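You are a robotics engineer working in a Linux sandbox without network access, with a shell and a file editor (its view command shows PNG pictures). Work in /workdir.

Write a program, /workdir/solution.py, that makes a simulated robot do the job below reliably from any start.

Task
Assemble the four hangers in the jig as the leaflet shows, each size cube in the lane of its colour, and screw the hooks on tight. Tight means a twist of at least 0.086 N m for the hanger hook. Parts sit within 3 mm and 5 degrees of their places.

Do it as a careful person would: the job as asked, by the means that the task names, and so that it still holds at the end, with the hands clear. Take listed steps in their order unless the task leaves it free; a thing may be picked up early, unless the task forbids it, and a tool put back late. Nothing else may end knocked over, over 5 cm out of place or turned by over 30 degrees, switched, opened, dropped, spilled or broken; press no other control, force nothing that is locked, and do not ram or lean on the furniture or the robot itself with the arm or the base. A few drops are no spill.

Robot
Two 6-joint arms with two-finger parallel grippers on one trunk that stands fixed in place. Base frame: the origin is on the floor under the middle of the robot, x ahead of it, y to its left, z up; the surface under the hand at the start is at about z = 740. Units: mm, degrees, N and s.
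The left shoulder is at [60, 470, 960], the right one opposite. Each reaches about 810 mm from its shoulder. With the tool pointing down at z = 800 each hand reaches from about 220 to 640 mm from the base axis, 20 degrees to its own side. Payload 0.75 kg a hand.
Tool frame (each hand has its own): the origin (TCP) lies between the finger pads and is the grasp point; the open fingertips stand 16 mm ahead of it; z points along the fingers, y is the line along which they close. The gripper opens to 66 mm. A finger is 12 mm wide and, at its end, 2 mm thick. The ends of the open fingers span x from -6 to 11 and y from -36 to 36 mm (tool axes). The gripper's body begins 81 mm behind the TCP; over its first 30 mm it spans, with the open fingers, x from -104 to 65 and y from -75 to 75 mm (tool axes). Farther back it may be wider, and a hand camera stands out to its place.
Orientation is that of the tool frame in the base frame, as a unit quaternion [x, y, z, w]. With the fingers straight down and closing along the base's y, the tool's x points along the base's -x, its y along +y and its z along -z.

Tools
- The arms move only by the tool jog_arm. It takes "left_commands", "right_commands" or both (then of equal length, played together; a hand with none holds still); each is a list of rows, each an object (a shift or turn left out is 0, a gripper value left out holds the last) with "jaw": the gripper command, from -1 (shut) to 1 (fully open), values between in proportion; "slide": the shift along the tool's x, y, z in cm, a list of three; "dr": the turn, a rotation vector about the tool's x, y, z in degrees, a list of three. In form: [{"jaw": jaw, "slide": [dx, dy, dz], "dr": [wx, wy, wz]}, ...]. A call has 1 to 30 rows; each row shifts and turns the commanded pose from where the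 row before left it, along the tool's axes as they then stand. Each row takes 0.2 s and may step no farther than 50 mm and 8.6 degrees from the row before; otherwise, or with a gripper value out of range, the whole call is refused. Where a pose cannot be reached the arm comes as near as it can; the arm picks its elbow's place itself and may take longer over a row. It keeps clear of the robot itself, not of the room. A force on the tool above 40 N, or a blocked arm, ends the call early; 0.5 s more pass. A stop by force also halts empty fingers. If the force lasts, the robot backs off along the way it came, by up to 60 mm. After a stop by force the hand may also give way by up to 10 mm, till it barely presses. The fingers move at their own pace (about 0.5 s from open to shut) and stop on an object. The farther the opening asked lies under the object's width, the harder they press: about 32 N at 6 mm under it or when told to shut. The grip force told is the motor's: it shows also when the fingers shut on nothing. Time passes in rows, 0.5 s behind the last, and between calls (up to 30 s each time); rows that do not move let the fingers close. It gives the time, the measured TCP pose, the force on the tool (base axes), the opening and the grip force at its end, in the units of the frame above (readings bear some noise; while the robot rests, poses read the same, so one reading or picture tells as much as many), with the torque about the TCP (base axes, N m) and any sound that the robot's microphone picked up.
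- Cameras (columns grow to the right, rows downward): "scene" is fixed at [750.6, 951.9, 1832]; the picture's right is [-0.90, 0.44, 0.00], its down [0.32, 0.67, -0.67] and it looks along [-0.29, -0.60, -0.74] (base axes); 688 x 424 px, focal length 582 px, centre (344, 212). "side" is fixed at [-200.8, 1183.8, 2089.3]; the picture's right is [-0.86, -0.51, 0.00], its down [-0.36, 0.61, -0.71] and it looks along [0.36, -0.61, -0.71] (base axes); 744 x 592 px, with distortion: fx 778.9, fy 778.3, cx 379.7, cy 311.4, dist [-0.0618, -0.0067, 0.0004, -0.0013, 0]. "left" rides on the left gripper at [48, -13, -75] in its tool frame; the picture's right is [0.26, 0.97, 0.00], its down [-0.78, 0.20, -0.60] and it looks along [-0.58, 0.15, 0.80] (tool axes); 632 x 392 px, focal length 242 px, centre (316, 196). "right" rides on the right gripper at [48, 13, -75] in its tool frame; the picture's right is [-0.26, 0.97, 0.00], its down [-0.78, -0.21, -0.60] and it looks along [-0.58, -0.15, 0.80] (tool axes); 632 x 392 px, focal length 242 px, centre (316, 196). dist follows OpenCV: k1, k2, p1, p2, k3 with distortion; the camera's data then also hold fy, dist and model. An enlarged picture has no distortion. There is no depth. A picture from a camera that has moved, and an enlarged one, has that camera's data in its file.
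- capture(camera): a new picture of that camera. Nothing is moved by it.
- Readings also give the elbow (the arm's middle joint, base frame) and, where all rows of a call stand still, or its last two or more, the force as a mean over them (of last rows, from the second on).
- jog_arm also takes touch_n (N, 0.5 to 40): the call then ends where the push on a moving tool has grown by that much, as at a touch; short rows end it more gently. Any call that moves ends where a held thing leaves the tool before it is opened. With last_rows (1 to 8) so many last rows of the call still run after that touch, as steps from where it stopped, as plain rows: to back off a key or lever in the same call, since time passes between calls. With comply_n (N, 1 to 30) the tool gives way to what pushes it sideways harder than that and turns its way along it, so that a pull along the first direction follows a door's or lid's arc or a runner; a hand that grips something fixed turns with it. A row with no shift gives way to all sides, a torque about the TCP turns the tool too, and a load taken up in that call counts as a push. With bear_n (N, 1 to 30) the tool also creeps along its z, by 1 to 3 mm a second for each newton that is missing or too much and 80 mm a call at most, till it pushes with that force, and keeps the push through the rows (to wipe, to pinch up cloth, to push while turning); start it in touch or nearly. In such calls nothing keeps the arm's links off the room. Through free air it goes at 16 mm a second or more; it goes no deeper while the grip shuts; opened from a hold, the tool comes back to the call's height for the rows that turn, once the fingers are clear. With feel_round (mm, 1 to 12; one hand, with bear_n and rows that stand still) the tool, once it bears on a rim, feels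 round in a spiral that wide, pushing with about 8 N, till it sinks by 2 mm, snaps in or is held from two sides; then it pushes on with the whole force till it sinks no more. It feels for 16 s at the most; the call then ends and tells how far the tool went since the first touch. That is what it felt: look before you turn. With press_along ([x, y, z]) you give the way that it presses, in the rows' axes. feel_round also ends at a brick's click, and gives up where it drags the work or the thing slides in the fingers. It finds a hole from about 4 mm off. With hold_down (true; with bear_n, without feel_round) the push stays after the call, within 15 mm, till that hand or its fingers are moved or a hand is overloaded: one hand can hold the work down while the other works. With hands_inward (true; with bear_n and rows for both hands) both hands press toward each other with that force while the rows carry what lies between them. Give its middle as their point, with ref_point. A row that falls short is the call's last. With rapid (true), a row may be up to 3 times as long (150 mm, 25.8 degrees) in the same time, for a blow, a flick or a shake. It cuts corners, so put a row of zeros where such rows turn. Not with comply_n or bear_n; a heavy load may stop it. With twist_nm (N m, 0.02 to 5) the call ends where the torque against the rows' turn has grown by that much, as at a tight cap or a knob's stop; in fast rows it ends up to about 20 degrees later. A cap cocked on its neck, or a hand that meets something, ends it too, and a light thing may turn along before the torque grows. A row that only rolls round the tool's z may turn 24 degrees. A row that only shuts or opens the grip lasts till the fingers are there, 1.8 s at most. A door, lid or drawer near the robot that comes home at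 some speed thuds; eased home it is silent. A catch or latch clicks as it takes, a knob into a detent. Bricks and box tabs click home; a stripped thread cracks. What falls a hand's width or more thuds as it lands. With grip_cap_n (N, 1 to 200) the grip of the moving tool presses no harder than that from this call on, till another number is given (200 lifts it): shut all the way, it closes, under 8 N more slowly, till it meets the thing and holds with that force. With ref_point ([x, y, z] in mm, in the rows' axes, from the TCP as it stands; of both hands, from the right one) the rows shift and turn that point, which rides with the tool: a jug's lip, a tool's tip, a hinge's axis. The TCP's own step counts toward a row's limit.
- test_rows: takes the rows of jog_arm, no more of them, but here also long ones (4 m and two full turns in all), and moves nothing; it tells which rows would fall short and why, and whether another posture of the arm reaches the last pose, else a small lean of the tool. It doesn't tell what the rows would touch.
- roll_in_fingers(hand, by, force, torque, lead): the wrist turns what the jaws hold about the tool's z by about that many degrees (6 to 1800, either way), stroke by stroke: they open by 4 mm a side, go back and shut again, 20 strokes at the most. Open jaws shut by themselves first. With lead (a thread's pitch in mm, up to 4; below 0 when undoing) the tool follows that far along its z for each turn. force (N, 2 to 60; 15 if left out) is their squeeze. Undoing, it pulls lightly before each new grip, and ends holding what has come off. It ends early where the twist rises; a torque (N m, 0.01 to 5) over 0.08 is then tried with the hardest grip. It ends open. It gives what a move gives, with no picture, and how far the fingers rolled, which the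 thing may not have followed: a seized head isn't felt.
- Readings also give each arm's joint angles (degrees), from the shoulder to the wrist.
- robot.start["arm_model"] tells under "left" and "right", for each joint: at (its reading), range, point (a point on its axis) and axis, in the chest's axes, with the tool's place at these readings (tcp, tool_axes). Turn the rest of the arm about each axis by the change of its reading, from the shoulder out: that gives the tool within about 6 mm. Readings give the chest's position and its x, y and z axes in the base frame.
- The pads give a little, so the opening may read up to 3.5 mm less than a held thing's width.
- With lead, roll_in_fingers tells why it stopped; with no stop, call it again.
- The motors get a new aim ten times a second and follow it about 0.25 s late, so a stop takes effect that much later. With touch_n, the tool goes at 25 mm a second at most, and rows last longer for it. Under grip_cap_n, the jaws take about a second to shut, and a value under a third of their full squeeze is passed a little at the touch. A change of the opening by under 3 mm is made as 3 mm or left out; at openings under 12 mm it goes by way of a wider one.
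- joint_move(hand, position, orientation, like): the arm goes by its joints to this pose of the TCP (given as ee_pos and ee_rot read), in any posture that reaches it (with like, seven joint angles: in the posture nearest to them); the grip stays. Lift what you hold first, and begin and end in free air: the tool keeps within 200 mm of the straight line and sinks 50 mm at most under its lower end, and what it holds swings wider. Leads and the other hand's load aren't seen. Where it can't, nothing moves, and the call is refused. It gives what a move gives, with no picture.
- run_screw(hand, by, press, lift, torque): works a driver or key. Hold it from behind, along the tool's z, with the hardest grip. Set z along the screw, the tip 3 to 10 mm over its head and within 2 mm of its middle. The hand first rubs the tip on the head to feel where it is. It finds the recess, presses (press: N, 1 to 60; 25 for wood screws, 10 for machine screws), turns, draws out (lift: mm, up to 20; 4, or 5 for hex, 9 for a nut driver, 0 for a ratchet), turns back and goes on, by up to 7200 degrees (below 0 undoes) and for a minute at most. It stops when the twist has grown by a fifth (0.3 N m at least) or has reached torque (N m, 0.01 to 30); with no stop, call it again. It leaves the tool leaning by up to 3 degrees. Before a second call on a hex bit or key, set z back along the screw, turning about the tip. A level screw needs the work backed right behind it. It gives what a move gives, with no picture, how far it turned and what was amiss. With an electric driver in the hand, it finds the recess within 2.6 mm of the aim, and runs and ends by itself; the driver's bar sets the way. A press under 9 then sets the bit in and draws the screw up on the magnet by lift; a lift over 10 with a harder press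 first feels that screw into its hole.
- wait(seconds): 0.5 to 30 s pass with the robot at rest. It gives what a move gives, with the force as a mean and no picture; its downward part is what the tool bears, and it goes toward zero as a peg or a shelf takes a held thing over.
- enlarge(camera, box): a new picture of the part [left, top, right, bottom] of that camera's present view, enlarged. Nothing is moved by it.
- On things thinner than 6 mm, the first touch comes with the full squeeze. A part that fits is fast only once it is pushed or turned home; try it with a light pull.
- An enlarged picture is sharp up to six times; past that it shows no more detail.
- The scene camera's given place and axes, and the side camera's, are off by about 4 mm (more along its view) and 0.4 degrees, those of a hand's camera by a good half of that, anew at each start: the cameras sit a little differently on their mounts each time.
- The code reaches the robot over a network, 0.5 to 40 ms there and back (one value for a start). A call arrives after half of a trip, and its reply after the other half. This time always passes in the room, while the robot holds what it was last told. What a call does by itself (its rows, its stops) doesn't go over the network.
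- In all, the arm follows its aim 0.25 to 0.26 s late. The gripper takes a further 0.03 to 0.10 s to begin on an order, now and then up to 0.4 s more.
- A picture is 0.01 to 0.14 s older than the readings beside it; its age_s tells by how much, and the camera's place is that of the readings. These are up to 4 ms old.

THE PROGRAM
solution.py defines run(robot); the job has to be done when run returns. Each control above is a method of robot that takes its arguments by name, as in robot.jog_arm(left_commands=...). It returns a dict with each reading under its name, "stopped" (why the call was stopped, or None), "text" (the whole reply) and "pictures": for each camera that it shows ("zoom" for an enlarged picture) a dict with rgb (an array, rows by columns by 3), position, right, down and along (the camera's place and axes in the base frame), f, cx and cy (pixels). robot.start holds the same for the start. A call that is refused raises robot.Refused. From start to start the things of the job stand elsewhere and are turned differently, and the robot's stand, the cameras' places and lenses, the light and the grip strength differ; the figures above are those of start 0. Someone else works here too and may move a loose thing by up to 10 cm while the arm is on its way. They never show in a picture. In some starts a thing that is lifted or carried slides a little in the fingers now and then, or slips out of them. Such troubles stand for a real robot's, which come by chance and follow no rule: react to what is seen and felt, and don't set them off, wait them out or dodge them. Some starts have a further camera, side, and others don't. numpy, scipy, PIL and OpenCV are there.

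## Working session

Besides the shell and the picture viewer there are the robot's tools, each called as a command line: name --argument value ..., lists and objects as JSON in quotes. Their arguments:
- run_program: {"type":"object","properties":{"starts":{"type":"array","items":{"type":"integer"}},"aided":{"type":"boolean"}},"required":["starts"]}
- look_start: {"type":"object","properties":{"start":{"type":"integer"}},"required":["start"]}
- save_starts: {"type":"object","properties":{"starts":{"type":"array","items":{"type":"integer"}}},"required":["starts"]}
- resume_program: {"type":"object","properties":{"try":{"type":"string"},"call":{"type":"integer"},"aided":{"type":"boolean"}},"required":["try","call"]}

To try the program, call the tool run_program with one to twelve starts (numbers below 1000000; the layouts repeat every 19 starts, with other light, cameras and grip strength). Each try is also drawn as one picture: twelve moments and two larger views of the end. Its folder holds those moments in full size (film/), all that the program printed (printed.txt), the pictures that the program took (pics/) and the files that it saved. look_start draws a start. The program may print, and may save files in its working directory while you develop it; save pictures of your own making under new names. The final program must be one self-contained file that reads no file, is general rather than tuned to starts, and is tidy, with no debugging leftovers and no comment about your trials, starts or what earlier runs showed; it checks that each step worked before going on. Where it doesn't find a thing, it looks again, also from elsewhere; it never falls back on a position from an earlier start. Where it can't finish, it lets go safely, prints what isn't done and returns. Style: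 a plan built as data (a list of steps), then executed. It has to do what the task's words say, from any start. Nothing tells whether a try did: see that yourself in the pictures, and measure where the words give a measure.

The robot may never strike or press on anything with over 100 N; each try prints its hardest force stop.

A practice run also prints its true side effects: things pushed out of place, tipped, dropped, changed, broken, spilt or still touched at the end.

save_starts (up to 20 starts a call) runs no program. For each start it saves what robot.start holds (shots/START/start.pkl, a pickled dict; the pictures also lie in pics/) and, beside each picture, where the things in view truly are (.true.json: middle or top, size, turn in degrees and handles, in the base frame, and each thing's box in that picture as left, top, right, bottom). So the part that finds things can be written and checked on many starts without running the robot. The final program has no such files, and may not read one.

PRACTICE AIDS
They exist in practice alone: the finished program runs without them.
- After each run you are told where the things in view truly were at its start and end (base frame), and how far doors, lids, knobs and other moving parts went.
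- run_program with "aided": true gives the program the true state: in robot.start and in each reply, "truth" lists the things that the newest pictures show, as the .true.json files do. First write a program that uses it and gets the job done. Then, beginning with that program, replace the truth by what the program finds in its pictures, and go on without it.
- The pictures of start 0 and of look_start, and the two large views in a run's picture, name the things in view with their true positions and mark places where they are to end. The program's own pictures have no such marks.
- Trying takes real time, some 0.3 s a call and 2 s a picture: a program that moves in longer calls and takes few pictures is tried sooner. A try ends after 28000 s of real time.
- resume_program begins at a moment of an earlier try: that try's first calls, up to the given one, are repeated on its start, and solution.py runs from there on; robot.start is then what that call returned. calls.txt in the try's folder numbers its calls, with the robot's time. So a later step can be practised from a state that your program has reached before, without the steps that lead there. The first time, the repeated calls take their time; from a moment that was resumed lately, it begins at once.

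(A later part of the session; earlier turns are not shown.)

```bash
cd /workdir; cat src/60_plan.py src/50_cell.py
```

```text
# ---------------------------------------------------------------- choosing grips

TIP = np.array([2.5, 0.0, 16.0])        # the middle of the fingertips, in the tool frame
STEEPEST = 63 * RAD
LIFT, HEADROOM = 25.0, 17.0             # off the ground; above a stud before coming down


def astride(point, R, depth):
    """The tool pose with these axes at which the fingertips reach that far beyond the point."""
    return pose(R, point + depth * R[:, 2] - R @ TIP)


def backed(T, distance):
    """The hand drawn back between its pads' planes, halfway between its own axis and straight up."""
    return shifted(T, distance * unit(UP - T[2, 1] * T[:3, 1] - T[:3, 2]))


@dataclass(eq=False)
class Grip:
    """A way to hold a part."""
    pose: np.ndarray        # of the tool, in the part's frame
    width: float            # between the pads
    opening: int            # of the jaws, on the way in and out
    cost: float = 0.0
    stem: bool = False      # the pads lie on a round stem along the part's z
    fine: bool = True       # sure enough for fitting the part


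@dataclass
class Handling:
    """How a kind of part is taken and set down."""
    grips: list
    alike: list             # turns that leave the part as it was
    hover: float            # from how far the hand comes in
    entry: float            # how far above its place the part meets the stud or slot
    lead: tuple             # the point of the part that meets it
    play: float             # how far off that may be
    slide: float            # how far the part may slide in the fingers and still be carried
    skew: float             # by how many degrees it may seem turned when it is in place


HANDLING = {
    'bar': Handling([Grip(astride((0, 0, 72), hand_axes(h, t), 8), 5, 24, 0.6 * math.sin(h) ** 2, True)
                     for h in degrees(0, 170, 10) for t in degrees(0, 60, 7.5)],
                    spins(2), 50, BLOCK_TOP, (0, 0, 0), 1.0, 16, 5),
    'yoke': Handling([Grip(astride((0, -y, z), hand_axes(90 * RAD, t), 9), 14, 32, (y - 15) ** 2 / 2000)
                      for y, z in ((15, 47), (30, 43), (45, 36), (60, 30)) for t in degrees(-30, 60, 5)]
                     + [Grip(A @ astride((0, -90, 15), hand_axes(90 * RAD, t), 8), 14, 32, 3, fine=False)
                        for A in spins(2) for t in degrees(0, 60, 15)],
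                     spins(2), 50, STUD_TOP - BAR_TOP - 34, (0, 0, 34), 0.9, 9, 5),
    'cube': Handling([Grip(astride((0, 0, 0), hand_axes(0, t), 3.5), 16, 27) for t in degrees(-175, 180, 5)]
                     + [Grip(astride((0, 0, 0), rot_x(side * 90 * RAD) @ hand_axes(0, t), 3.5), 16, 27)
                        for side in (-1, 1) for t in degrees(0, 80, 10)],
                     spins(4), 50, STUD_TOP - YOKE_TOP, (0, 0, -8), 0.9, 5, 6),
    'hook': Handling([Grip(astride((0, 0, 9), hand_axes(h, t), 4), 13, 28, 0, True)
                      for h in (0, math.pi) for t in degrees(-30, 55, 5)]
                     + [Grip(astride((0, 0, 8), hand_axes(h, t), 2.5), 13, 28, 1.5, True)
                        for h in degrees(90, 270, 180) for t in degrees(35, 60, 5)],
                     spins(1), 85, STUD_TOP - CUBE_TOP, (0, 0, 0), 1.0, 6, 18),
}


def pinches(part):
    """Where and along which line a part can be pinched, in its own frame; how thick it is there, and what that costs."""
    X, Y = np.eye(3)[:2]
    if part.kind == 'cube':
        return [((0, 0, 0), part.pose[:3, :3].T @ rot_z(a) @ Y, 19.5, 0) for a in degrees(0, 165, 15)]
    if part.kind == 'hook':
        return ([((0, 0, 8), rot_z(a) @ Y, 13, 0) for a in degrees(0, 150, 30)]
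                + [(p, line, 3.7, 2) for p, way in zip(*skeleton(HOOK_WIRE[2:], 12)) for line in (Y, np.cross(way, Y))])
    if part.kind == 'bar':
        return ([((0, y, 6), line, width, abs(y) / 60) for y in (-85, -55, -25, 25, 55, 85) for line, width in ((X, 14), (UP, 12))]
                + [((0, 0, 45), line, 5, 1.5) for line in (X, Y)])
    middles = [np.c_[np.zeros(5), side * YOKE[1:6, 0], YOKE[1:6, 1:].mean(1)] for side in (-1, 1)]
    return [((a + b) / 2, line, width, abs(b[1]) / 60) for row in middles for a, b in zip(row, row[1:])
            for line, width in ((X, 14), (unit(np.cross(b - a, X)), 23))]


def rough_grips(part, room):
    """Grips that suit the way the part lies, only for bringing it somewhere better."""
    own, grips = Obstacles([part]), []
    for point, line, width, cost in pinches(part):
        across, opening = part.pose[:3, :3] @ line, round(width + 15)
        down = unit(across[2] * across - UP)
        for side, tilt in product((-1, 1), degrees(-60, 60, 10 if part.kind == 'cube' else 15)) if abs(across[2]) < 0.75 else ():
            R = rot_of(tilt * across) @ np.c_[np.cross(side * across, down), side * across, down]
            for depth in (7, 5, 3.5, 2):
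                T = astride(apply(part.pose, point), R, depth)
                points = apply(T, hand_points(opening))
                if own.clearance(points, 2) > 1.5 and room.clearance(points, 1) > 0.7:
                    flip = pose(rot_z(math.pi * (part.kind == 'yoke' and point[1] < 0)))      # to the end that fine grips leave free
                    grips.append(Grip(flip @ inv(part.pose) @ T, width, opening, cost + 2 / depth, fine=False))
                    break
    return grips


def reach_cost(arm, T, *near):
    """What it costs the arm to bring the tool to T, and from there to some poses nearby."""
    tilt = math.acos(np.clip(-T[2, 2], -1, 1))
    postures = []
    for X in (T, *near):
        q = arm.joints(X) if tilt < STEEPEST else None
        if q is None or postures and abs(q - postures[0]).max() > 45 * RAD:
            return math.inf
        postures.append(q)
    return 1.5 * max(map(arm.strain, postures)) + 0.4 * (tilt / STEEPEST) ** 2


def squeeze_cost(room, T, opening, hover):
    """What it costs to bring the open hand in to T past the obstacles. The fingertips may brush the ground."""
    points = apply(T, hand_points(opening))
    fingers, body = points[:-len(HAND_BODY)], points[-len(HAND_BODY):]
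    body_room = room.clearance(body, 20)
    if body_room < 6 or room.clearance(fingers + 1.3 * UP, 2) < 1.5:
        return math.inf
    way = [room.clearance(fingers + 5 * UP, 7)] + [room.clearance(apply(backed(T, share * hover), hand_points(opening)), 7)
                                                   for share in (0.3, 0.6)]
    return math.inf if min(way) < 1.5 else 2 * (1 - body_room / 20) ** 2 + 3 * (1 - min(way) / 7) ** 2


def grip_cost(arm, grip, poses, rise, hover, room=None, like=None):
    """The least cost of the grip with the part at one of the poses, and that pose. Turning away from like costs extra."""
    best, costs = (math.inf, None), []
    for P in poses:
        T = P @ grip.pose
        costs.append(grip.cost / 2 + reach_cost(arm, T, backed(T, hover), raised(T, rise)) if T[2, 2] < 0 else math.inf)
        if like is not None and costs[-1] < math.inf:
            costs[-1] += 0.5 * max(gap(P, like)[1] - math.pi / 2, 0)
    for cost, k in sorted(zip(costs, range(len(poses)))):
        if room and cost < best[0]:
            cost += squeeze_cost(room, poses[k] @ grip.pose, grip.opening, hover)
        if cost < best[0]:
            best = cost, poses[k]
    return best


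def clashes(holds):
    """For each pair of an arm and a grip with each other one: zero if both can hold the part at once, else infinity."""
    points = np.array([apply(grip.pose, np.concatenate([hand_points(40)[::6] - back * UP for back in (0, 40)])) for _, grip in holds])
    boxes = [box(*spans) for spans in HAND_BOXES] + [box((-12, 14), (-30, 30), (-15, 16)), box((-28, 28), (-55, 55), (-80, -15))]
    rooms = {grip: Obstacles([fixture(grip.pose, *boxes)]) for _, grip in holds}
    apart = {grip: room.distances(points.reshape(-1, 3)).reshape(len(holds), -1).min(1) > 12 for grip, room in rooms.items()}
    free = np.array([apart[grip] & [arm is not other for other, _ in holds] for arm, grip in holds])
    return np.where(free & free.T, 0, math.inf)


@dataclass
class Leg:
    """One carry: an arm takes the part, lying at start, with a grip, lifts it by rise and leaves it at goal."""
    arm: Arm
    grip: Grip
    start: np.ndarray
    rise: float
    goal: np.ndarray
    end: str                # 'place', 'slot', 'ground', or 'air' for the other hand to take it
    cost: float             # of the whole way, later legs included


def first_leg(cell, part, goals, stops=()):
    """The first leg of the cheapest way to one of the goals, by way of stops (pose and end) where the grip may change."""
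    how, room, rise = HANDLING[part.kind], cell.scenery(part), cell.way_out(part)
    givers = [arm for arm in cell.arms if arm.load is part]
    crowd = cell.obstacles(cell.other(givers[0]), part) if givers else room

    def at_start(arm, grip):
        poses = [part.pose @ A for A in how.alike if arm not in givers]
        return grip_cost(arm, grip, poses, rise * (not givers), how.hover, crowd)

    rough = [hold for hold in product(cell.arms, rough_grips(part, crowd))] if stops and not givers else []
    starts = {hold: at_start(*hold) for hold in [*product(cell.arms, how.grips), *rough]}
    rough = sorted((hold for hold in rough if starts[hold][0] < math.inf), key=lambda hold: starts[hold][0])[:120]
    holds = [*product(cell.arms, how.grips), *rough]

    def station(poses, end):
        headroom = {'place': how.entry, 'slot': how.entry, 'ground': LIFT, 'air': -HEADROOM}[end] + HEADROOM
        found = [grip_cost(arm, grip, poses * (grip.fine or end in ('ground', 'air')), headroom, how.hover, room, starts[arm, grip][1])
                 for arm, grip in holds]
        return np.array([cost for cost, _ in found]), [(T, end) for _, T in found]

    to_go, targets = station(goals, 'place')
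    stations = [station([T] if end == 'air' else [T @ A for A in how.alike], end) for T, end in stops]
    clash = clashes(holds) if any(end == 'air' for _, end in stops) else None
    for _ in range(3):
        for costs, ends in stations:
            onward = costs + to_go
            via = costs + 1.5 + ((clash + onward).min(1) if ends[0][1] == 'air' else onward.min())
            targets = [new if better else old for new, old, better in zip(ends, targets, via < to_go)]
            to_go = np.minimum(via, to_go)
    totals = to_go + 1.5 + [starts[hold][0] for hold in holds]
    best = int(np.argmin(totals))
    return Leg(*holds[best], starts[holds[best]][1], rise, *targets[best], totals[best]) if totals[best] < math.inf else None


def resting_places(cell, part):
    """Poses on free, level ground: for each way to turn the part, some that both arms reach and one handy for each arm."""
    upright = degrees(0, 359 / len(HANDLING[part.kind].alike), 15 if part.kind == 'cube' else 45)
    rolls = {'cube': (90,), 'hook': (-94.6, 94.6)}.get(part.kind, ()) * bool(part.pose[2, 2] < 0.8)
    turns = [rot_z(a) for a in upright] + [rot_z(a) @ rot_x(roll * RAD) for roll in rolls for a in degrees(0, 330, 30)]
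    spots = cell.ground(apply(cell.bench.pose, [(x, y, 0) for x in (-238, -185, -145, -50, 30) for y in range(-420, 100, 40)]))
    shared = sorted(spots, key=lambda p: max(np.linalg.norm(p - arm.shoulder) for arm in cell.arms) + 0.5 * abs(p[0] - 380))
    handy = [sorted(spots, key=lambda p: np.linalg.norm(p[:2] - (440, arm.shoulder[1] / 2))) for arm in cell.arms]
    room = cell.scenery(part)

    def free(R, spots):
        shape = part_points(part.kind) @ R.T
        for spot in spots:
            T = pose(R, spot - shape[:, 2].min() * UP)
            halo = (T[:3, 3] + shape[:, None] + ring(8, 0, 4)).reshape(-1, 3)
            if (np.ptp(cell.ground(halo)[:, 2]) == 0 and apply(inv(cell.bench.pose), halo)[:, 0].min() > -258
                    and room.clearance(halo + 5 * UP, 5) > 4.5):
                yield T

    return [T for R in turns for T in [*islice(free(R, shared), 0, 5, 2), *(T for row in handy for T in islice(free(R, row), 1))]]


def meeting_places():
    """Poses above the jig at which a bar or a yoke can go from hand to hand."""
    turns = [(yaw, roll) for yaw in (60, 90, 120) for roll in (-55, -35, 0, 35, 55)] + [(0, 0), (0, 35), (0, -35)]
    return [pose(rot_z(yaw * RAD) @ rot_y(roll * RAD), (460, 0, 910)) @ A for yaw, roll in turns for A in spins(2)]


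def loop_top(hook):
    return hook.place + (LOOP_TOP - 0.4) * UP


def fork_pose(top, heading, tilt, roll):
    """The hand astride the top of a hook's loop, which lies on the axis of the last joint."""
    R = hand_axes(heading, tilt, roll)
    return pose(R, top - 5 * R[:, 2])


def fork_stance(arm, top, room=None):
    """Cost, heading and tilt of the best stance from which the hand can roll a hook to and fro."""
    best = (math.inf, 0, 0)
    for tilt, turn in product(degrees(0, 45, 5), degrees(-45, 45, 15)):
        heading = arm.bearing(top) + turn
        poses = [fork_pose(top, heading, tilt, roll) for roll in degrees(-140, 140, 28)]
        cost = max(reach_cost(arm, T, backed(T, 35)) for T in (poses[0], poses[-1])) + 0.5 * tilt ** 2
        if cost >= best[0] or abs(arm.joints(poses[0])[5] - arm.joints(poses[-1])[5]) < math.pi:
            continue        # the last joint would have to go past its end
        if room:
            free = min(room.clearance(arm.points(T, 66), 20) for T in poses)
            cost += math.inf if free < 5 else 2 * (1 - free / 20) ** 2
        best = min(best, (cost, heading, tilt))
    return best


def side_pinch(arms, cube, room):
    """The arm and the tool pose, from the side, that pinch a cube at this pose under its hook most easily."""
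    def cost(arm, T):
        way = [T @ pose(p=-back * UP) for back in (0, 20, 40, 60)]
        return reach_cost(arm, *way) + max(squeeze_cost(room, X, 27, 0) for X in way)

    poses = [cube @ A @ astride((0, 0, 1), hand_axes(0, side * tilt), 3.5)
             for A in spins(4) for side in (-1, 1) for tilt in degrees(40, 60, 5)]
    options = [(cost(arm, T), arm, T) for arm, T in product(arms, poses)]
    least, arm, T = min(options, key=lambda option: option[0])
    if least == math.inf:
        raise Trouble('there is no room to square the cube')
    return arm, T


def far_lane_cost(arm, jig):
    """What the hardest lane costs the arm that sets the yokes and the hooks, with the jig at this pose."""
    lane = max((jig @ pose(p=(x, 0, 0)) for x in LANES.values()), key=lambda T: np.linalg.norm(T[:3, 3] - arm.shoulder))

    def least(kind, height, count, rise):
        how, poses = HANDLING[kind], [raised(lane, height) @ A for A in spins(count)]
        return min(grip_cost(arm, grip, poses, rise, how.hover)[0] for grip in how.grips)

    return (least('yoke', BAR_TOP, 2, 60) + least('hook', CUBE_TOP, 24, 25)
            + fork_stance(arm, apply(lane, (0, 0, CUBE_TOP + LOOP_TOP)))[0])


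# ---------------------------------------------------------------- the workplace

class Cell:
    """What is known of the workplace, and moves that keep clear of it."""

    def __init__(self, robot):
        self.robot = robot
        self.left, self.right = self.arms = [Arm(robot, 'left'), Arm(robot, 'right')]
        self.things = [fixture(np.eye(4), box((0, 1200), (-900, 900), (0, TABLE_Z)),
                               box((-200, 182), (-610, 610), (0, 838)),
                               *[box(*[(c - 62, c + 62) for c in arm.shoulder[:2]], (838, 960)) for arm in self.arms])]
        self.unknown = fixture(np.eye(4), box((0, 1200), (-900, 900), (0, 850)), box((660, 1200), (-420, 220), (0, 1000)))
        self.things.append(self.unknown)
        self.jig = self.bench = None
        self.jig_yaw = 0.0      # as it was found
        self.hangers = {colour: {} for colour in COLOURS}       # the parts that are in place, by kind

    def mounted(self):
        return [part for hanger in self.hangers.values() for part in hanger.values()]

    def move_jig(self, T):
        """Takes note that the jig, and what it holds, is at another place."""
        shift = flat_pose((*T[:2, 3], FLOOR_Z), yaw_of(T)) @ inv(self.jig.pose)
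        for thing in [self.jig] + self.mounted():
            thing.pose = shift @ thing.pose

    def ground(self, places):
        """The places, set down on the table, the tray or the jig's floor."""
        heights = np.full(len(places), TABLE_Z if self.bench else TRAY_Z)
        for thing, top in ((self.bench, TRAY_Z), (self.jig, FLOOR_Z)):
            if thing:
                corners, local = thing.pieces[0].corners, apply(inv(thing.pose), places)
                heights[((local > corners.min(0) - 4) & (local < corners.max(0) + 4))[:, :2].all(1)] = top
        return np.c_[places[:, :2], heights]

    def rested(self, part):
        """The part's pose, with its lowest point on the ground if it is near it; a cube's with a face flat on it."""
        T, up = part.pose, max(np.r_[part.pose[:3, :3].T, -part.pose[:3, :3].T], key=lambda axis: axis[2])
        if part.kind == 'cube' and up[2] > math.cos(8 * RAD):
            T = pose(swing(up, UP) @ T[:3, :3], part.place)
        rise = self.ground(part.place[None])[0, 2] - apply(T, part_points(part.kind))[:, 2].min()
        return raised(T, rise) if abs(rise) < 4 else part.pose

    def way_out(self, part):
        """How far the part has to go straight up to be clear of everything."""
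        room, points = self.scenery(part), apply(part.pose, part_points(part.kind))
        return next((rise for rise in range(25, 100, 6) if room.clearance(points + rise * UP, 8) > 7), 100)

    def buried(self, part):
        """Whether another part lies over this one."""
        room, points = self.scenery(part), apply(part.pose, part_points(part.kind))
        return min(room.clearance(points + rise * UP, 1) for rise in range(8, 40, 6)) < -3.5

    def loose(self):
        return [thing for thing in self.things if thing.kind in HANDLING and thing not in self.mounted()]

    def backdrop(self):
        """All that is known to be in the pictures, with the paint of the tray and of the jig's floor."""
        return ([thing for thing in self.things if thing.kind not in ('fixture', 'bench')]
                + [fixture(self.bench.pose, *TRAY), fixture(self.jig.pose, *PATCHES, *STICKERS)])

    def other(self, arm):
        return self.right if arm is self.left else self.left

    def scenery(self, *but):
        return Obstacles([thing for thing in self.things if thing not in but])

    def around(self, arm, *but):
        """Everything that the arm may hit, the other arm included."""
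        other = self.other(arm)
        return [thing for thing in self.things if thing not in (arm.load, other.load, *but)] + other.body() + (
            [] if other.load in but else other.carried())

    def obstacles(self, arm, *but):
        return Obstacles(self.around(arm, *but))

    def detours(self, arm, goal):
        """Lists of postures on the way to the goal: ever higher arches, and ever wider swerves."""
        ends, arches, swerves = [(q, arm.tool(q)[2, 3]) for q in (arm.q, goal)], [], []
        for rise in (0, 20, 40, 60, 80, 100, 125, 150, 200, 250, 310):
            top = min(z for _, z in ends) + rise
            via = [arm.lifted(q, top - z) for q, z in ends if top > z]
            if all(q is not None for q in via):
                arches.append(via)
        random = np.random.default_rng(0)
        for spread in np.linspace(8, 30, 120) * RAD:
            swerve, rise = random.normal(size=6) * spread, random.uniform(20, 120)
            first, last = (arm.lifted(q, rise) for q, _ in ends)
            if first is not None and last is not None:
                swerves.append([first, np.clip((first + last) / 2 + swerve, *arm.limits.T), last])
        return arches, swerves

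    def route(self, arm, goal):
        """The most direct way to the goal that keeps clear of everything, as joint vectors."""
        room = self.obstacles(arm)
        ends = [(arm.tool(q), room.clearance(arm.bulk(q))) for q in (arm.q, goal)]

        def clear(q):
            margin = min([ample] + [0.8 * tight - 1 + 0.2 * gap(arm.tool(q), T)[0] for T, tight in ends])
            return room.clearance(arm.bulk(q), 27) > margin

        arches, swerves = self.detours(arm, goal)
        for ample, via in [*product((26, 16), arches), *product((20, 12), swerves), *product((8,), arches)]:
            path = []
            for a, b in zip([arm.q] + via, via + [goal]):
                length, angle = gap(arm.tool(a), arm.tool(b))
                path += [a + share * (b - a) for share in eased(max(length / 36, angle / (7 * RAD), abs(b - a).max() / (9 * RAD)))]
            if all(map(clear, via + path + [(a + b) / 2 for a, b in zip([arm.q] + path, path)])):
                return path
        raise Trouble(f'no clear way for the {arm.side} arm')

    def travel(self, arm, goal):
        arm.travel(self.route(arm, goal))

    def park(self, arm):
        side = np.sign(arm.shoulder[1])
        T = pose(hand_axes(0, 0), (arm.shoulder[0] + 260, arm.shoulder[1] - 30 * side, 1030))
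        if gap(arm.tcp, T)[0] > 20:
            self.travel(arm, arm.posture(T))

    def make_room(self, arm):
        if not self.other(arm).load:
            self.park(self.other(arm))

    def free_views(self, arm, postures, margin=30):
        room = self.obstacles(arm)
        return [q for q in postures if arm.strain(q) < 0.7 and room.clearance(arm.bulk(q), margin) >= margin]

    def find_jig(self, arm):
        """Looks round from above till the empty jig is seen."""
        for heading, reach in product((50, 35, 65), (470, 380)):
            R = hand_axes(-np.sign(arm.shoulder[1]) * heading * RAD, 10 * RAD)
            self.travel(arm, arm.joints(pose(R, (arm.shoulder + reach * unit(-R[:, 0] * (1, 1, 0))) * (1, 1, 0) + 990 * UP)))
            view = look(arm)
            found = measure_empty_jig(view)
            if found:
                return sighting(arm, view, *found), found[0]
        raise Trouble('the jig is not to be seen')

    def calibrate(self):
        """Finds the jig, and from pictures of it how the hands truly stand at given readings."""
        self.jig = self.jig or Thing('jig', np.eye(4))
        sightings = []
        for arm in self.arms:
            self.park(arm)
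            arm.reset_aim()
        for arm in reversed(self.arms):
            first, rough = self.find_jig(arm)
            own = [first]
            jig = adjust(own, rough)[0]
            options = self.free_views(arm, viewpoints(arm, apply(jig, (0, 25, 0)), (-40, -20, 0, 20, 40), (10, 22, 34, 46),
                                                      (-50, -25, 0, 25, 50), (240, 310)), 25)
            visited = [arm.q]
            while len(own) < 8 and len(visited) < 15:
                spread = np.array([min(np.linalg.norm(q - old) for old in visited) for q in options])
                near = np.array([np.linalg.norm(q - arm.q) for q in options])
                visited.append(options[int(np.argmax(spread - 0.35 * near))])
                self.travel(arm, visited[-1])
                view = look(arm)
                found = measure_empty_jig(view)
                if found:
                    own.append(sighting(arm, view, *found))
                    jig = adjust(own, jig)[0]
            self.park(arm)
            sightings += own
        self.jig.pose, misfits = adjust(sightings, jig)
        log('misfits', misfits.round(1))
        self.jig_yaw = yaw_of(self.jig.pose)
        self.things.append(self.jig)
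```

```bash
cd /workdir; grep -n "" runs/054_start400/log.txt | sed -n '/TROUBLE the bar slipped/,$p' | head -70 | cut -c1-200; cat src/15_shapes.py | sed -n 1,110p
```

```text
# ---------------------------------------------------------------- shapes

COLOURS = ('red', 'yellow', 'green', 'blue')
LANES = dict(zip(COLOURS, (-105.0, -35.0, 35.0, 105.0)))    # across the jig; its y runs along the lanes
SIZES = dict(zip(COLOURS, ('2Y', '4Y', '6Y', '8Y')))
LABELS = np.array([[-119.85, -58.75, 0], [-49.75, -59.0, 0], [20.4, -58.25, 0], [90.5, -58.15, 0]])
TABLE_Z, TRAY_Z, FLOOR_Z = 740.0, 752.0, 766.2
BLOCK_TOP = 24.0        # this and the next heights are above the jig's floor
BAR_TOP, YOKE_TOP, CUBE_TOP, STUD_TOP = 12.0, 70.0, 86.0, 94.0
LOOP_TOP, THREAD, PITCH = 73.0, 4.5, 0.8        # of a hook: the middle of its topmost wire, how far it screws down


@dataclass
class Piece:
    """A convex piece of a thing: the hull of its corners, padded by a radius."""
    corners: np.ndarray
    radius: float = 0.0
    paint: str = ''

    def moved(self, T):
        return Piece(apply(T, self.corners), self.radius, self.paint)


def box(x, y, z, radius=0.0, paint=''):
    corners = np.array([[a, b, c] for a in x for b in y for c in z], float)
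    return Piece(corners - radius * np.sign(corners - corners.mean(0)), radius, paint)


def rod(a, b, radius, paint='chrome'):
    return Piece(np.array([a, b], float), radius, paint)


def ring(radius, z, sides=24):
    a = np.arange(sides) * 2 * math.pi / sides
    return np.c_[radius * np.cos(a), radius * np.sin(a), np.full(sides, z)]


YOKE = np.array([[0, 34, 58], [13, 32.3, 58], [30, 30, 54], [52, 20.2, 44.2], [75, 10, 34], [97.5, 0, 24],
                 [121, 0, 13.5], [125, 0, 9]])      # along it, underside, top
HOOK_WIRE = [(0, 0, 18), (0, 0, 27.4)] + [(20.4 * math.cos(a), 0, 52.3 + 20.4 * math.sin(a))
                                          for a in (35.3 * np.arange(8) - 56) * RAD]


def yoke_pieces():
    return [Piece(np.array([[x, side * s[0], z] for x in (-7, 7) for s in pair for z in s[1:]]), 0, 'wood')
            for side in (-1, 1) for pair in zip(YOKE, YOKE[1:])] + [Piece(ring(3.2, 58), 0, 'hole')]


def cube_pieces(colour=''):
    return [box((-8, 8), (-8, 8), (-8, 8), 1.45, colour), Piece(ring(3.2, 8), 0, 'hole'), Piece(ring(3.2, -8)[::-1], 0, 'hole')]


def hook_pieces():
    return ([Piece(np.r_[ring(6.5, 0), ring(6.5, 14.8)], 0, 'chrome'), Piece(np.r_[ring(6.5, 14.8), ring(3, 18)], 0, 'cone')]
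            + [rod(a, b, 1.83) for a, b in zip(HOOK_WIRE, HOOK_WIRE[1:])])


def bench_pieces():
    """The table, the tray with its racks, the leaflet and the bin, from the middle of the bars' rack."""
    racks = [box((-102, 102), (y + 103 * side, y + 135 * side), (TRAY_Z, TRAY_Z + 14))
             for y in (0, -606) for side in (-1, 1)]
    leaflet = [box((118 + 0.5 * rise, 330), (-590, -125), (TABLE_Z, TABLE_Z + rise + 27)) for rise in range(0, 270, 27)]
    return [box((-212, 103), (-744, 138), (TABLE_Z - 20, TRAY_Z)), box((-258, 700), (-950, 600), (0, TABLE_Z)),
            box((-10, 400), (-950, -768), (TABLE_Z, 812)), box((-258, 700), (-1000, -945), (0, 1500))] + racks + leaflet


def jig_pieces():
    gaps = [-124.5] + [x + d for x in LANES.values() for d in (-7.5, 7.5)] + [124.5]
    ends = [box(x, y, (0, BLOCK_TOP)) for side in (-1, 1)
            for x, y in [((-124.5, 124.5), (127 * side, 134 * side))]
            + [(pair, (104 * side, 126 * side)) for pair in zip(gaps[::2], gaps[1::2])]]
    return [box((-128, 128), (-135, 135), (TRAY_Z - FLOOR_Z, 0))] + ends


# A part's origin is on its axis, at its foot; a cube's is in its middle.
SHAPES = {
    'bar': [box((-7, 7), (y - 29, y + 29), (0, BAR_TOP), 2.2, 'wood') for y in np.linspace(-96, 96, 5)]
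           + [rod((0, 0, BAR_TOP), (0, 0, STUD_TOP - 10), 2.5),
              Piece(np.r_[ring(2.5, STUD_TOP - 10), ring(2.5, STUD_TOP)], 0, 'thread')],
    'yoke': yoke_pieces(),
    'cube': cube_pieces(),
    'hook': hook_pieces(),
    'jig': jig_pieces(),
    'bench': bench_pieces(),
}
PATCHES = [box((x - 21, x + 21), (30, 90), (0,), 0, colour) for colour, x in LANES.items()]
STICKERS = [box((x - 7, x + 7), (y - 11, y + 11), (0,), 0, 'label') for x, y, _ in LABELS]
TRAY = [box((-212, 103), (y, y + 63), (TABLE_Z, TRAY_Z), 0, 'tray') for y in range(-744, 138, 63)] + SHAPES['bench'][4:8]


def grid(x, y, z, spacing):
    axes = [np.linspace(*span, 2 + int((span[1] - span[0]) / spacing)) for span in (x, y, z)]
    points = np.stack(np.meshgrid(*axes), -1).reshape(-1, 3)
    return points[((points == points.min(0)) | (points == points.max(0))).any(1)]


def finger_section(back):
    """A finger's extent along the tool's x, and outward from the pad's tip, that far behind its end."""
    return (max(-3 - 0.35 * back, -28), min(7.5 + 0.28 * back, 28)), (0.1 * back, min(2 + 0.42 * back, 27))


def finger_pieces(opening):
    backs = (0, 2, 4, 7, 10, 14, 19, 25, 32, 40, 50, 62, 75)
    slices = [(finger_section(b)[0], (0.1 * a, finger_section(b)[1][1]), (16 - b, 16 - a)) for a, b in zip(backs, backs[1:])]
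    return [box(x, side * (opening / 2 + np.array(y)), z) for side in (-1, 1)
            for x, y, z in slices + [((-28, 24), (7, 48), (-80, -50))]]
```

```bash
cd /workdir; sed -n 1,125p src/30_sight.py; cat dev/lib.py
```

```text
# ---------------------------------------------------------------- pictures

class View:
    """A picture with the true pose of its camera, and the fingers that stand in it."""

    def __init__(self, picture, T, fingers=None, gains=1.0):
        rgb = np.asarray(picture['rgb'], np.float32)
        self.rgb = np.minimum(rgb * (gains + (1 - gains) * ramp(rgb, 215, 255)), 255).astype(np.float32)
        self.f, self.centre = picture['f'], np.array([picture['cx'], picture['cy']]) - 0.5
        self.size = np.array(self.rgb.shape[1::-1])
        self.pose, self.fingers = T, fingers
        self.layers = {}

    @property
    def eye(self):
        return self.pose[:3, 3]

    def depth(self, points):
        return (points - self.eye) @ self.pose[:3, 2]

    def project(self, points):
        seen = (points - self.eye) @ self.pose[:3, :3]
        return seen[..., :2] / np.maximum(seen[..., 2:], 1) * self.f + self.centre

    def rays(self, pixels):
        flat = (np.asarray(pixels, float) - self.centre) / self.f
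        return np.concatenate([flat, np.ones_like(flat[..., :1])], -1) @ self.pose[:3, :3].T

    def shows(self, pixels, border=0):
        return ((pixels > border) & (pixels < self.size - 1 - border)).all(-1)

    def hit(self, pixels, z):
        """Where the pixels' rays meet the level plane at height z."""
        rays = self.rays(pixels)
        return self.eye + rays * ((z - self.eye[2]) / np.minimum(rays[..., 2:], -1e-3))

    def layer(self, name, make):
        if name not in self.layers:
            self.layers[name] = make()
        return self.layers[name]

    def blurred(self, sigma):
        return self.layer(sigma, lambda: cv2.GaussianBlur(self.rgb, (0, 0), sigma))

    def tint(self, paint):
        return self.layer(paint, lambda: tint(self.blurred(0.7), paint))


def white_balance(view):
    """The gains that take a camera's colour cast out of its pictures, with the dark fingers as the reference."""
    mask = np.zeros(view.rgb.shape[:2], np.uint8)
    for piece in view.fingers.pieces:
        cv2.fillConvexPoly(mask, cv2.convexHull(view.project(apply(view.fingers.pose, piece.corners)).astype(np.int32)), 1)
    pixels = view.rgb[mask > 0]
    grey = pixels[pixels.sum(1) < np.percentile(pixels.sum(1), 55)].mean(0)
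    return (np.array([1.08, 1, 0.935]) * grey[1] / grey) ** 0.8


def look(arm, target=None, span=None):
    """A picture by the arm's camera; with a target, enlarged to show span (mm) round it."""
    picture, whole = None, arm.whole_view
    if target is not None:
        seen = apply(inv(arm.tcp @ arm.lens), target)
        size = np.array(whole['rgb'].shape[1::-1])
        half = size / 2 * np.clip(span * whole['f'] / max(seen[2], 1) / size[1], 1 / 6, 1)
        middle = np.clip(seen[:2] / max(seen[2], 1) * whole['f'] + [whole['cx'], whole['cy']], half, size - half)
        if half[0] < 0.45 * size[0]:
            frame = np.r_[middle - half, middle + half].tolist()
            picture = arm.robot.enlarge(camera=arm.side, box=frame)['pictures']['zoom']
    picture = picture or arm.robot.capture(camera=arm.side)['pictures'][arm.side]
    return View(picture, arm.tcp @ arm.lens, arm.fingers(arm.tcp), arm.gains)


def tint(rgb, colour):
    """How strongly the pixels lean to a colour: about 0.4 or more for the colour itself, about 0 for all else."""
    r, g, b = np.moveaxis(rgb, -1, 0)
    lean = {'red': lambda: np.minimum(r - g, r - 2.5 * g + 1.5 * b),
            'yellow': lambda: np.minimum(r - b, g - b - 1.3 * (r - g)),
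            'green': lambda: g - np.maximum(r, b),
            'blue': lambda: b - np.maximum(r, g)}[colour]()
    return np.maximum(lean, 0) / (rgb.max(-1) + 30)


def likeness(rgb, paint):
    """From 0 to 1: how much the pixels look like pale wood, or like one of the colours."""
    if paint in COLOURS:
        return ramp(tint(rgb, paint), 0.08, 0.28)
    r, g, b = np.moveaxis(rgb, -1, 0)
    hue = ramp((g - b) / (r + 25), 0.05, 0.14) * ramp((g - b) / (np.maximum(r - b, 0) + 6), 0.33, 0.48) * ramp(r - g, -12, -2)
    return np.maximum(hue, 0.7 * ramp(np.minimum(r, g), 235, 250))


def shades(rgb):
    """Brightness and colour, on scales on which a clear edge is a step of about one."""
    r, g, b = np.moveaxis(np.log(rgb + 14), -1, 0)
    return np.stack([(r + g + b) * 0.8, (r - g) * 5, (g - b) * 5], -1)


def sample(image, pixels):
    flat = pixels.reshape(len(pixels), -1, 2).astype(np.float32)
    return cv2.remap(image, flat[..., 0], flat[..., 1], cv2.INTER_LINEAR).reshape(pixels.shape[:-1] + image.shape[2:])


# ---------------------------------------------------------------- fitting shapes to pictures

STEPS = 6       # kept as candidates for each point of an outline


def outline(view, pieces, T, spacing=4.0):
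    """Points on the outline of the pieces (in their frame), its outward normals in the picture, and their paints."""
    eye = apply(inv(T), view.eye)
    rims = []
    for piece in pieces:
        world, first = apply(T, piece.corners), piece.corners[:3]
        if view.depth(world).min() < 15 or (
                piece.paint == 'hole' and unit(np.cross(*np.diff(first, axis=0))) @ unit(eye - first[0]) < 0.2):
            continue
        pixels = view.project(world)
        order = cv2.convexHull(pixels.astype(np.float32), returnPoints=False)[:, 0]
        a, b = piece.corners[order], piece.corners[np.roll(order, -1)]
        along = pixels[np.roll(order, -1)] - pixels[order]
        lengths = np.linalg.norm(along, axis=1)
        ends = np.cumsum(lengths)
import glob,pickle,json,sys,time,os
from PIL import Image
for _f in sorted(glob.glob('/workdir/src/*.py')): exec(compile(open(_f).read(),_f,'exec'))
np.set_printoptions(precision=2,suppress=True,linewidth=180)
def loadpic(p):
    c=json.load(open(p[:-4]+'.json'));c['rgb']=np.array(Image.open(p).convert('RGB'));return c
def overlay(view,items,scale=1,gamma=1):
    im=cv2.resize((255*(view.rgb[...,::-1]/255)**gamma).astype(np.uint8),None,fx=scale,fy=scale,interpolation=cv2.INTER_CUBIC)
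    for it in items:
        pieces,T=it[:2];col=it[2] if len(it)>2 else (255,0,255)
        P,n,o=outline(view,pieces,T,5/scale);P=P[~Obstacles([view.fingers]).hide(view.eye,apply(T,P))]
        for p in view.project(apply(T,P)): cv2.circle(im,tuple(np.round((p+.5)*scale-.5).astype(int)),0 if scale<2 else 1,col,-1)
    return im
def sheet(ims,out,cols=3):
    ims=list(ims);h=max(i.shape[0] for i in ims);w=max(i.shape[1] for i in ims)
    S=np.zeros((h*((len(ims)+cols-1)//cols),w*cols,3),np.uint8)
    for k,i in enumerate(ims): S[k//cols*h:k//cols*h+i.shape[0],k%cols*w:k%cols*w+i.shape[1]]=i
    cv2.imwrite(out,S)
def view_of(s):
    return View(dict(rgb=s['rgb'],f=s['f'],cx=s['c'][0],cy=s['c'][1]),s['pose'],Thing('f',s['tcp'],pieces=finger_pieces(s['opening']+(1.5 if 1<s['opening']<17 else 0))))
def shots(run): return pickle.load(open(f'/workdir/runs/{run}/shots.pkl','rb'))
def rectify(v,T,xs,ys,res=.5):
    X,Y=np.meshgrid(np.arange(*xs,res),np.arange(*ys,res));P=apply(T,np.stack([X,Y,0*X],-1))
    im=sample(v.rgb,v.project(P));im[v.depth(P)<10]=0;return im[::-1,:,::-1].astype(np.uint8).copy()
def ticks(im,xs,ys,res,step=10):
    H=im.shape[0]
    for x in range(int(math.ceil(xs[0]/step))*step,int(xs[1]),step):
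        for y in range(int(math.ceil(ys[0]/step))*step,int(ys[1]),step):
            p=(int(round((x-xs[0])/res)),H-1-int(round((y-ys[0])/res)));cv2.circle(im,p,1,(255,0,255) if x%50 or y%50 else (255,255,0),-1)
            if x%50==0 and y%50==0: cv2.putText(im,f'{x},{y}',(p[0]+2,p[1]-2),0,.35,(255,0,0),1)
    return im
def shape_fit(sets,make,p0,names=None,spread=(3,1,3,3,4,3),rounds=3,show=True):
    """sets: list of (list of sights, H) ; make(p)->pieces. Joint fit of shape parameters and one nudge per set."""
    p=np.array(p0,float)
    for it in range(rounds):
        rowsA=[];rowsb=[];xs=[];info=[]
        for k,(sights,H) in enumerate(sets):
            pcs=[q.moved(H) for q in make(p)];f=track(sights,pcs,spread);xs.append(f.nudge);info.append(f)
            for s in sights:
                v=s.view;T=nudged(s.pose,f.nudge)
                P,n,pa=outline(v,pcs,T,3);ok=~Obstacles([v.fingers,*s.screens]).hide(v.eye,apply(T,P));P,n,pa=P[ok],n[ok],pa[ok]
                if len(P)<5: continue
                px=v.project(apply(T,P));per=v.f/v.depth(apply(T,P))
                off,st=steps_across(v,px,n,pa,np.maximum(.6*per,2.5));j=np.argmax(st*np.exp(-.5*(off/np.maximum(.3*per,1)[:,None])**2),1)
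                off=off[np.arange(len(j)),j];st=st[np.arange(len(j)),j]
                J=slopes(lambda y:(v.project(apply(nudged(s.pose,y),P))*n).sum(1),f.nudge)
                Jp=np.zeros((len(P),len(p)))
                for a in range(len(p)):
                    q=p.copy();q[a]+=.1;P2,n2,pa2=outline(v,[u.moved(H) for u in make(q)],T,.7);px2=v.project(apply(T,P2))
                    d=np.linalg.norm(px[:,None]-px2[None],axis=2)+100*(n@n2.T<.8)+100*(pa[:,None]!=pa2[None]);m=d.argmin(1)
                    Jp[:,a]=((px2[m]-px)*n).sum(1)/.1*(d.min(1)<8)
                w=np.sqrt(st/(1+(off/np.maximum(.15*per,.7))**2))/.7
                A=np.zeros((len(P),len(p)+6*len(sets)));A[:,:len(p)]=Jp;A[:,len(p)+6*k:len(p)+6*k+6]=J
                rowsA.append(A*w[:,None]);rowsb.append(off*w)
        sp=np.r_[np.ones(len(p)),np.tile(np.array(spread)*[1,1,1,RAD,RAD,RAD],len(sets))]/2
        A=np.vstack(rowsA+[np.diag(1/sp)]);b=np.r_[np.concatenate(rowsb),np.r_[p0-p,-np.concatenate(xs)]/sp]
        d=np.linalg.lstsq(A,b,rcond=None)[0];p=p+d[:len(p)];sd=np.sqrt(np.diag(np.linalg.inv(A.T@A)))[:len(p)]*2
        if show: print(it,p,'+-',sd,'rms',np.sqrt(np.mean((b-A@d)**2)).round(2))
    for f in info: print('   ',f.nudge[:3],f.nudge[3:]/RAD,round(f.share,2))
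    return p,info
def held_set(ss):
    return [Sight(view_of(s),s['tcp']@pose(p=(2.5,0,11))) for s in ss],inv(pose(p=(2.5,0,11)))@ss[0]['hold']
def fits(run):
    out={}
    with open(f'/workdir/runs/{run}/fits.pkl','rb') as f:
        while True:
            try: r=pickle.load(f)
            except EOFError: return out
            r['run']=run;out[r['n']]=r
def unfold(r):
    P=lambda ps:[Piece(*p) for p in ps];S=[]
    for s in r['sights']:
        v=View(dict(rgb=cv2.imread(f"/workdir/runs/{r['run']}/fit_{s['file']}"),f=s['f'],cx=s['c'][0],cy=s['c'][1]),s['cam'],Thing('f',s['fingers'][0],pieces=P(s['fingers'][1])))
        S.append((LabelSight if s['label'] else Sight)(v,s['pose'],[Thing(k,T,pieces=p and P(p)) for k,T,p in s['screens']]))
    return S,P(r['pieces']),r['spread']
def draw(s,pcs,x,text='',before=True):
    v=s.view;im=v.rgb[...,::-1].astype(np.uint8).copy()
    for y,col in ((0*x,(255,200,0)),(x,(255,0,255)))[0 if before else 1:]:
        T=nudged(s.pose,y);P=apply(T,outline(v,pcs,T,5)[0])
        if len(P):
            for p in v.project(P[~Obstacles([v.fingers,*s.screens]).hide(v.eye,P)]): cv2.circle(im,tuple(np.round(p).astype(int)),1,col,-1)
    cv2.putText(im,text,(4,385),0,.6,(0,255,255),2);return im
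def show(run,ns,out='/tmp/s.png',cols=3,most=2,redo=False):
    F=fits(run);ims=[]
    for n in ns:
        r=F[n];S,pcs,sp=unfold(r);x,sh=r['nudge'],r['share']
        if redo: f=track(S,pcs,sp);x,sh=f.nudge,f.share
        ims+=[draw(s,pcs,x,f"{n} {r['who']} {sh:.2f}") for s in [s for s in S if type(s)==Sight][:most]]
    sheet(ims,out,cols)
def load_ck(path):
    import types
    m=types.ModuleType('<run_path>');m.__dict__.update(globals());sys.modules['<run_path>']=m
    class U(pickle.Unpickler):
        def persistent_load(s,p): return None
    (job,done),n,start=U(open('/workdir/runs/'+path,'rb')).load()
    if job.cell.bench: job.cell.bench.pieces=SHAPES['bench']
    return job
def scouts(run):
    out=[]
    with open(f'/workdir/runs/{run}/scouts.pkl','rb') as f:
        while True:
            try: r=pickle.load(f)
            except EOFError: return out
            v=View(dict(rgb=r['rgb'],f=r['f'],cx=r['c'][0],cy=r['c'][1]),r['pose'],Thing('f',r['tcp'],pieces=finger_pieces(r['opening'])));v.call=r['call'];out.append(v)
log=lambda *a:print(*a)
def kabsch(a,b):
    ca,cb=a.mean(0),b.mean(0);U,_,V=np.linalg.svd((b-cb).T@(a-ca));R=U@np.diag([1,1,np.linalg.det(U@V)])@V;return pose(R,cb-R@ca)
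def kind_of(pcs): return {7:'bar',15:'yoke',3:'cube',11:'hook'}.get(len(pcs))
def carries(run):
    F=fits(run);out=[];last=None
    for n,r in F.items():
        if r['who'] in('<genexpr>','check_hold','<listcomp>') and len(r['pieces']) in (7,15,3,11) and r['spread'][1]==.7:
            if last and last['call']==r['call']: continue
            if not last or any(F[k]['who']=='measure' for k in range(last['n'],n)): out.append([])
            out[-1].append(r);last=r
    return out
def hold_of(r):
    S,pcs,_=unfold(r);k=kind_of(pcs);tcp=S[0].view.fingers.pose
    return k,S,tcp,inv(tcp)@S[0].pose@kabsch(np.concatenate([p.corners for p in SHAPES[k]]),np.concatenate([p.corners for p in pcs])),pcs[0].paint
```

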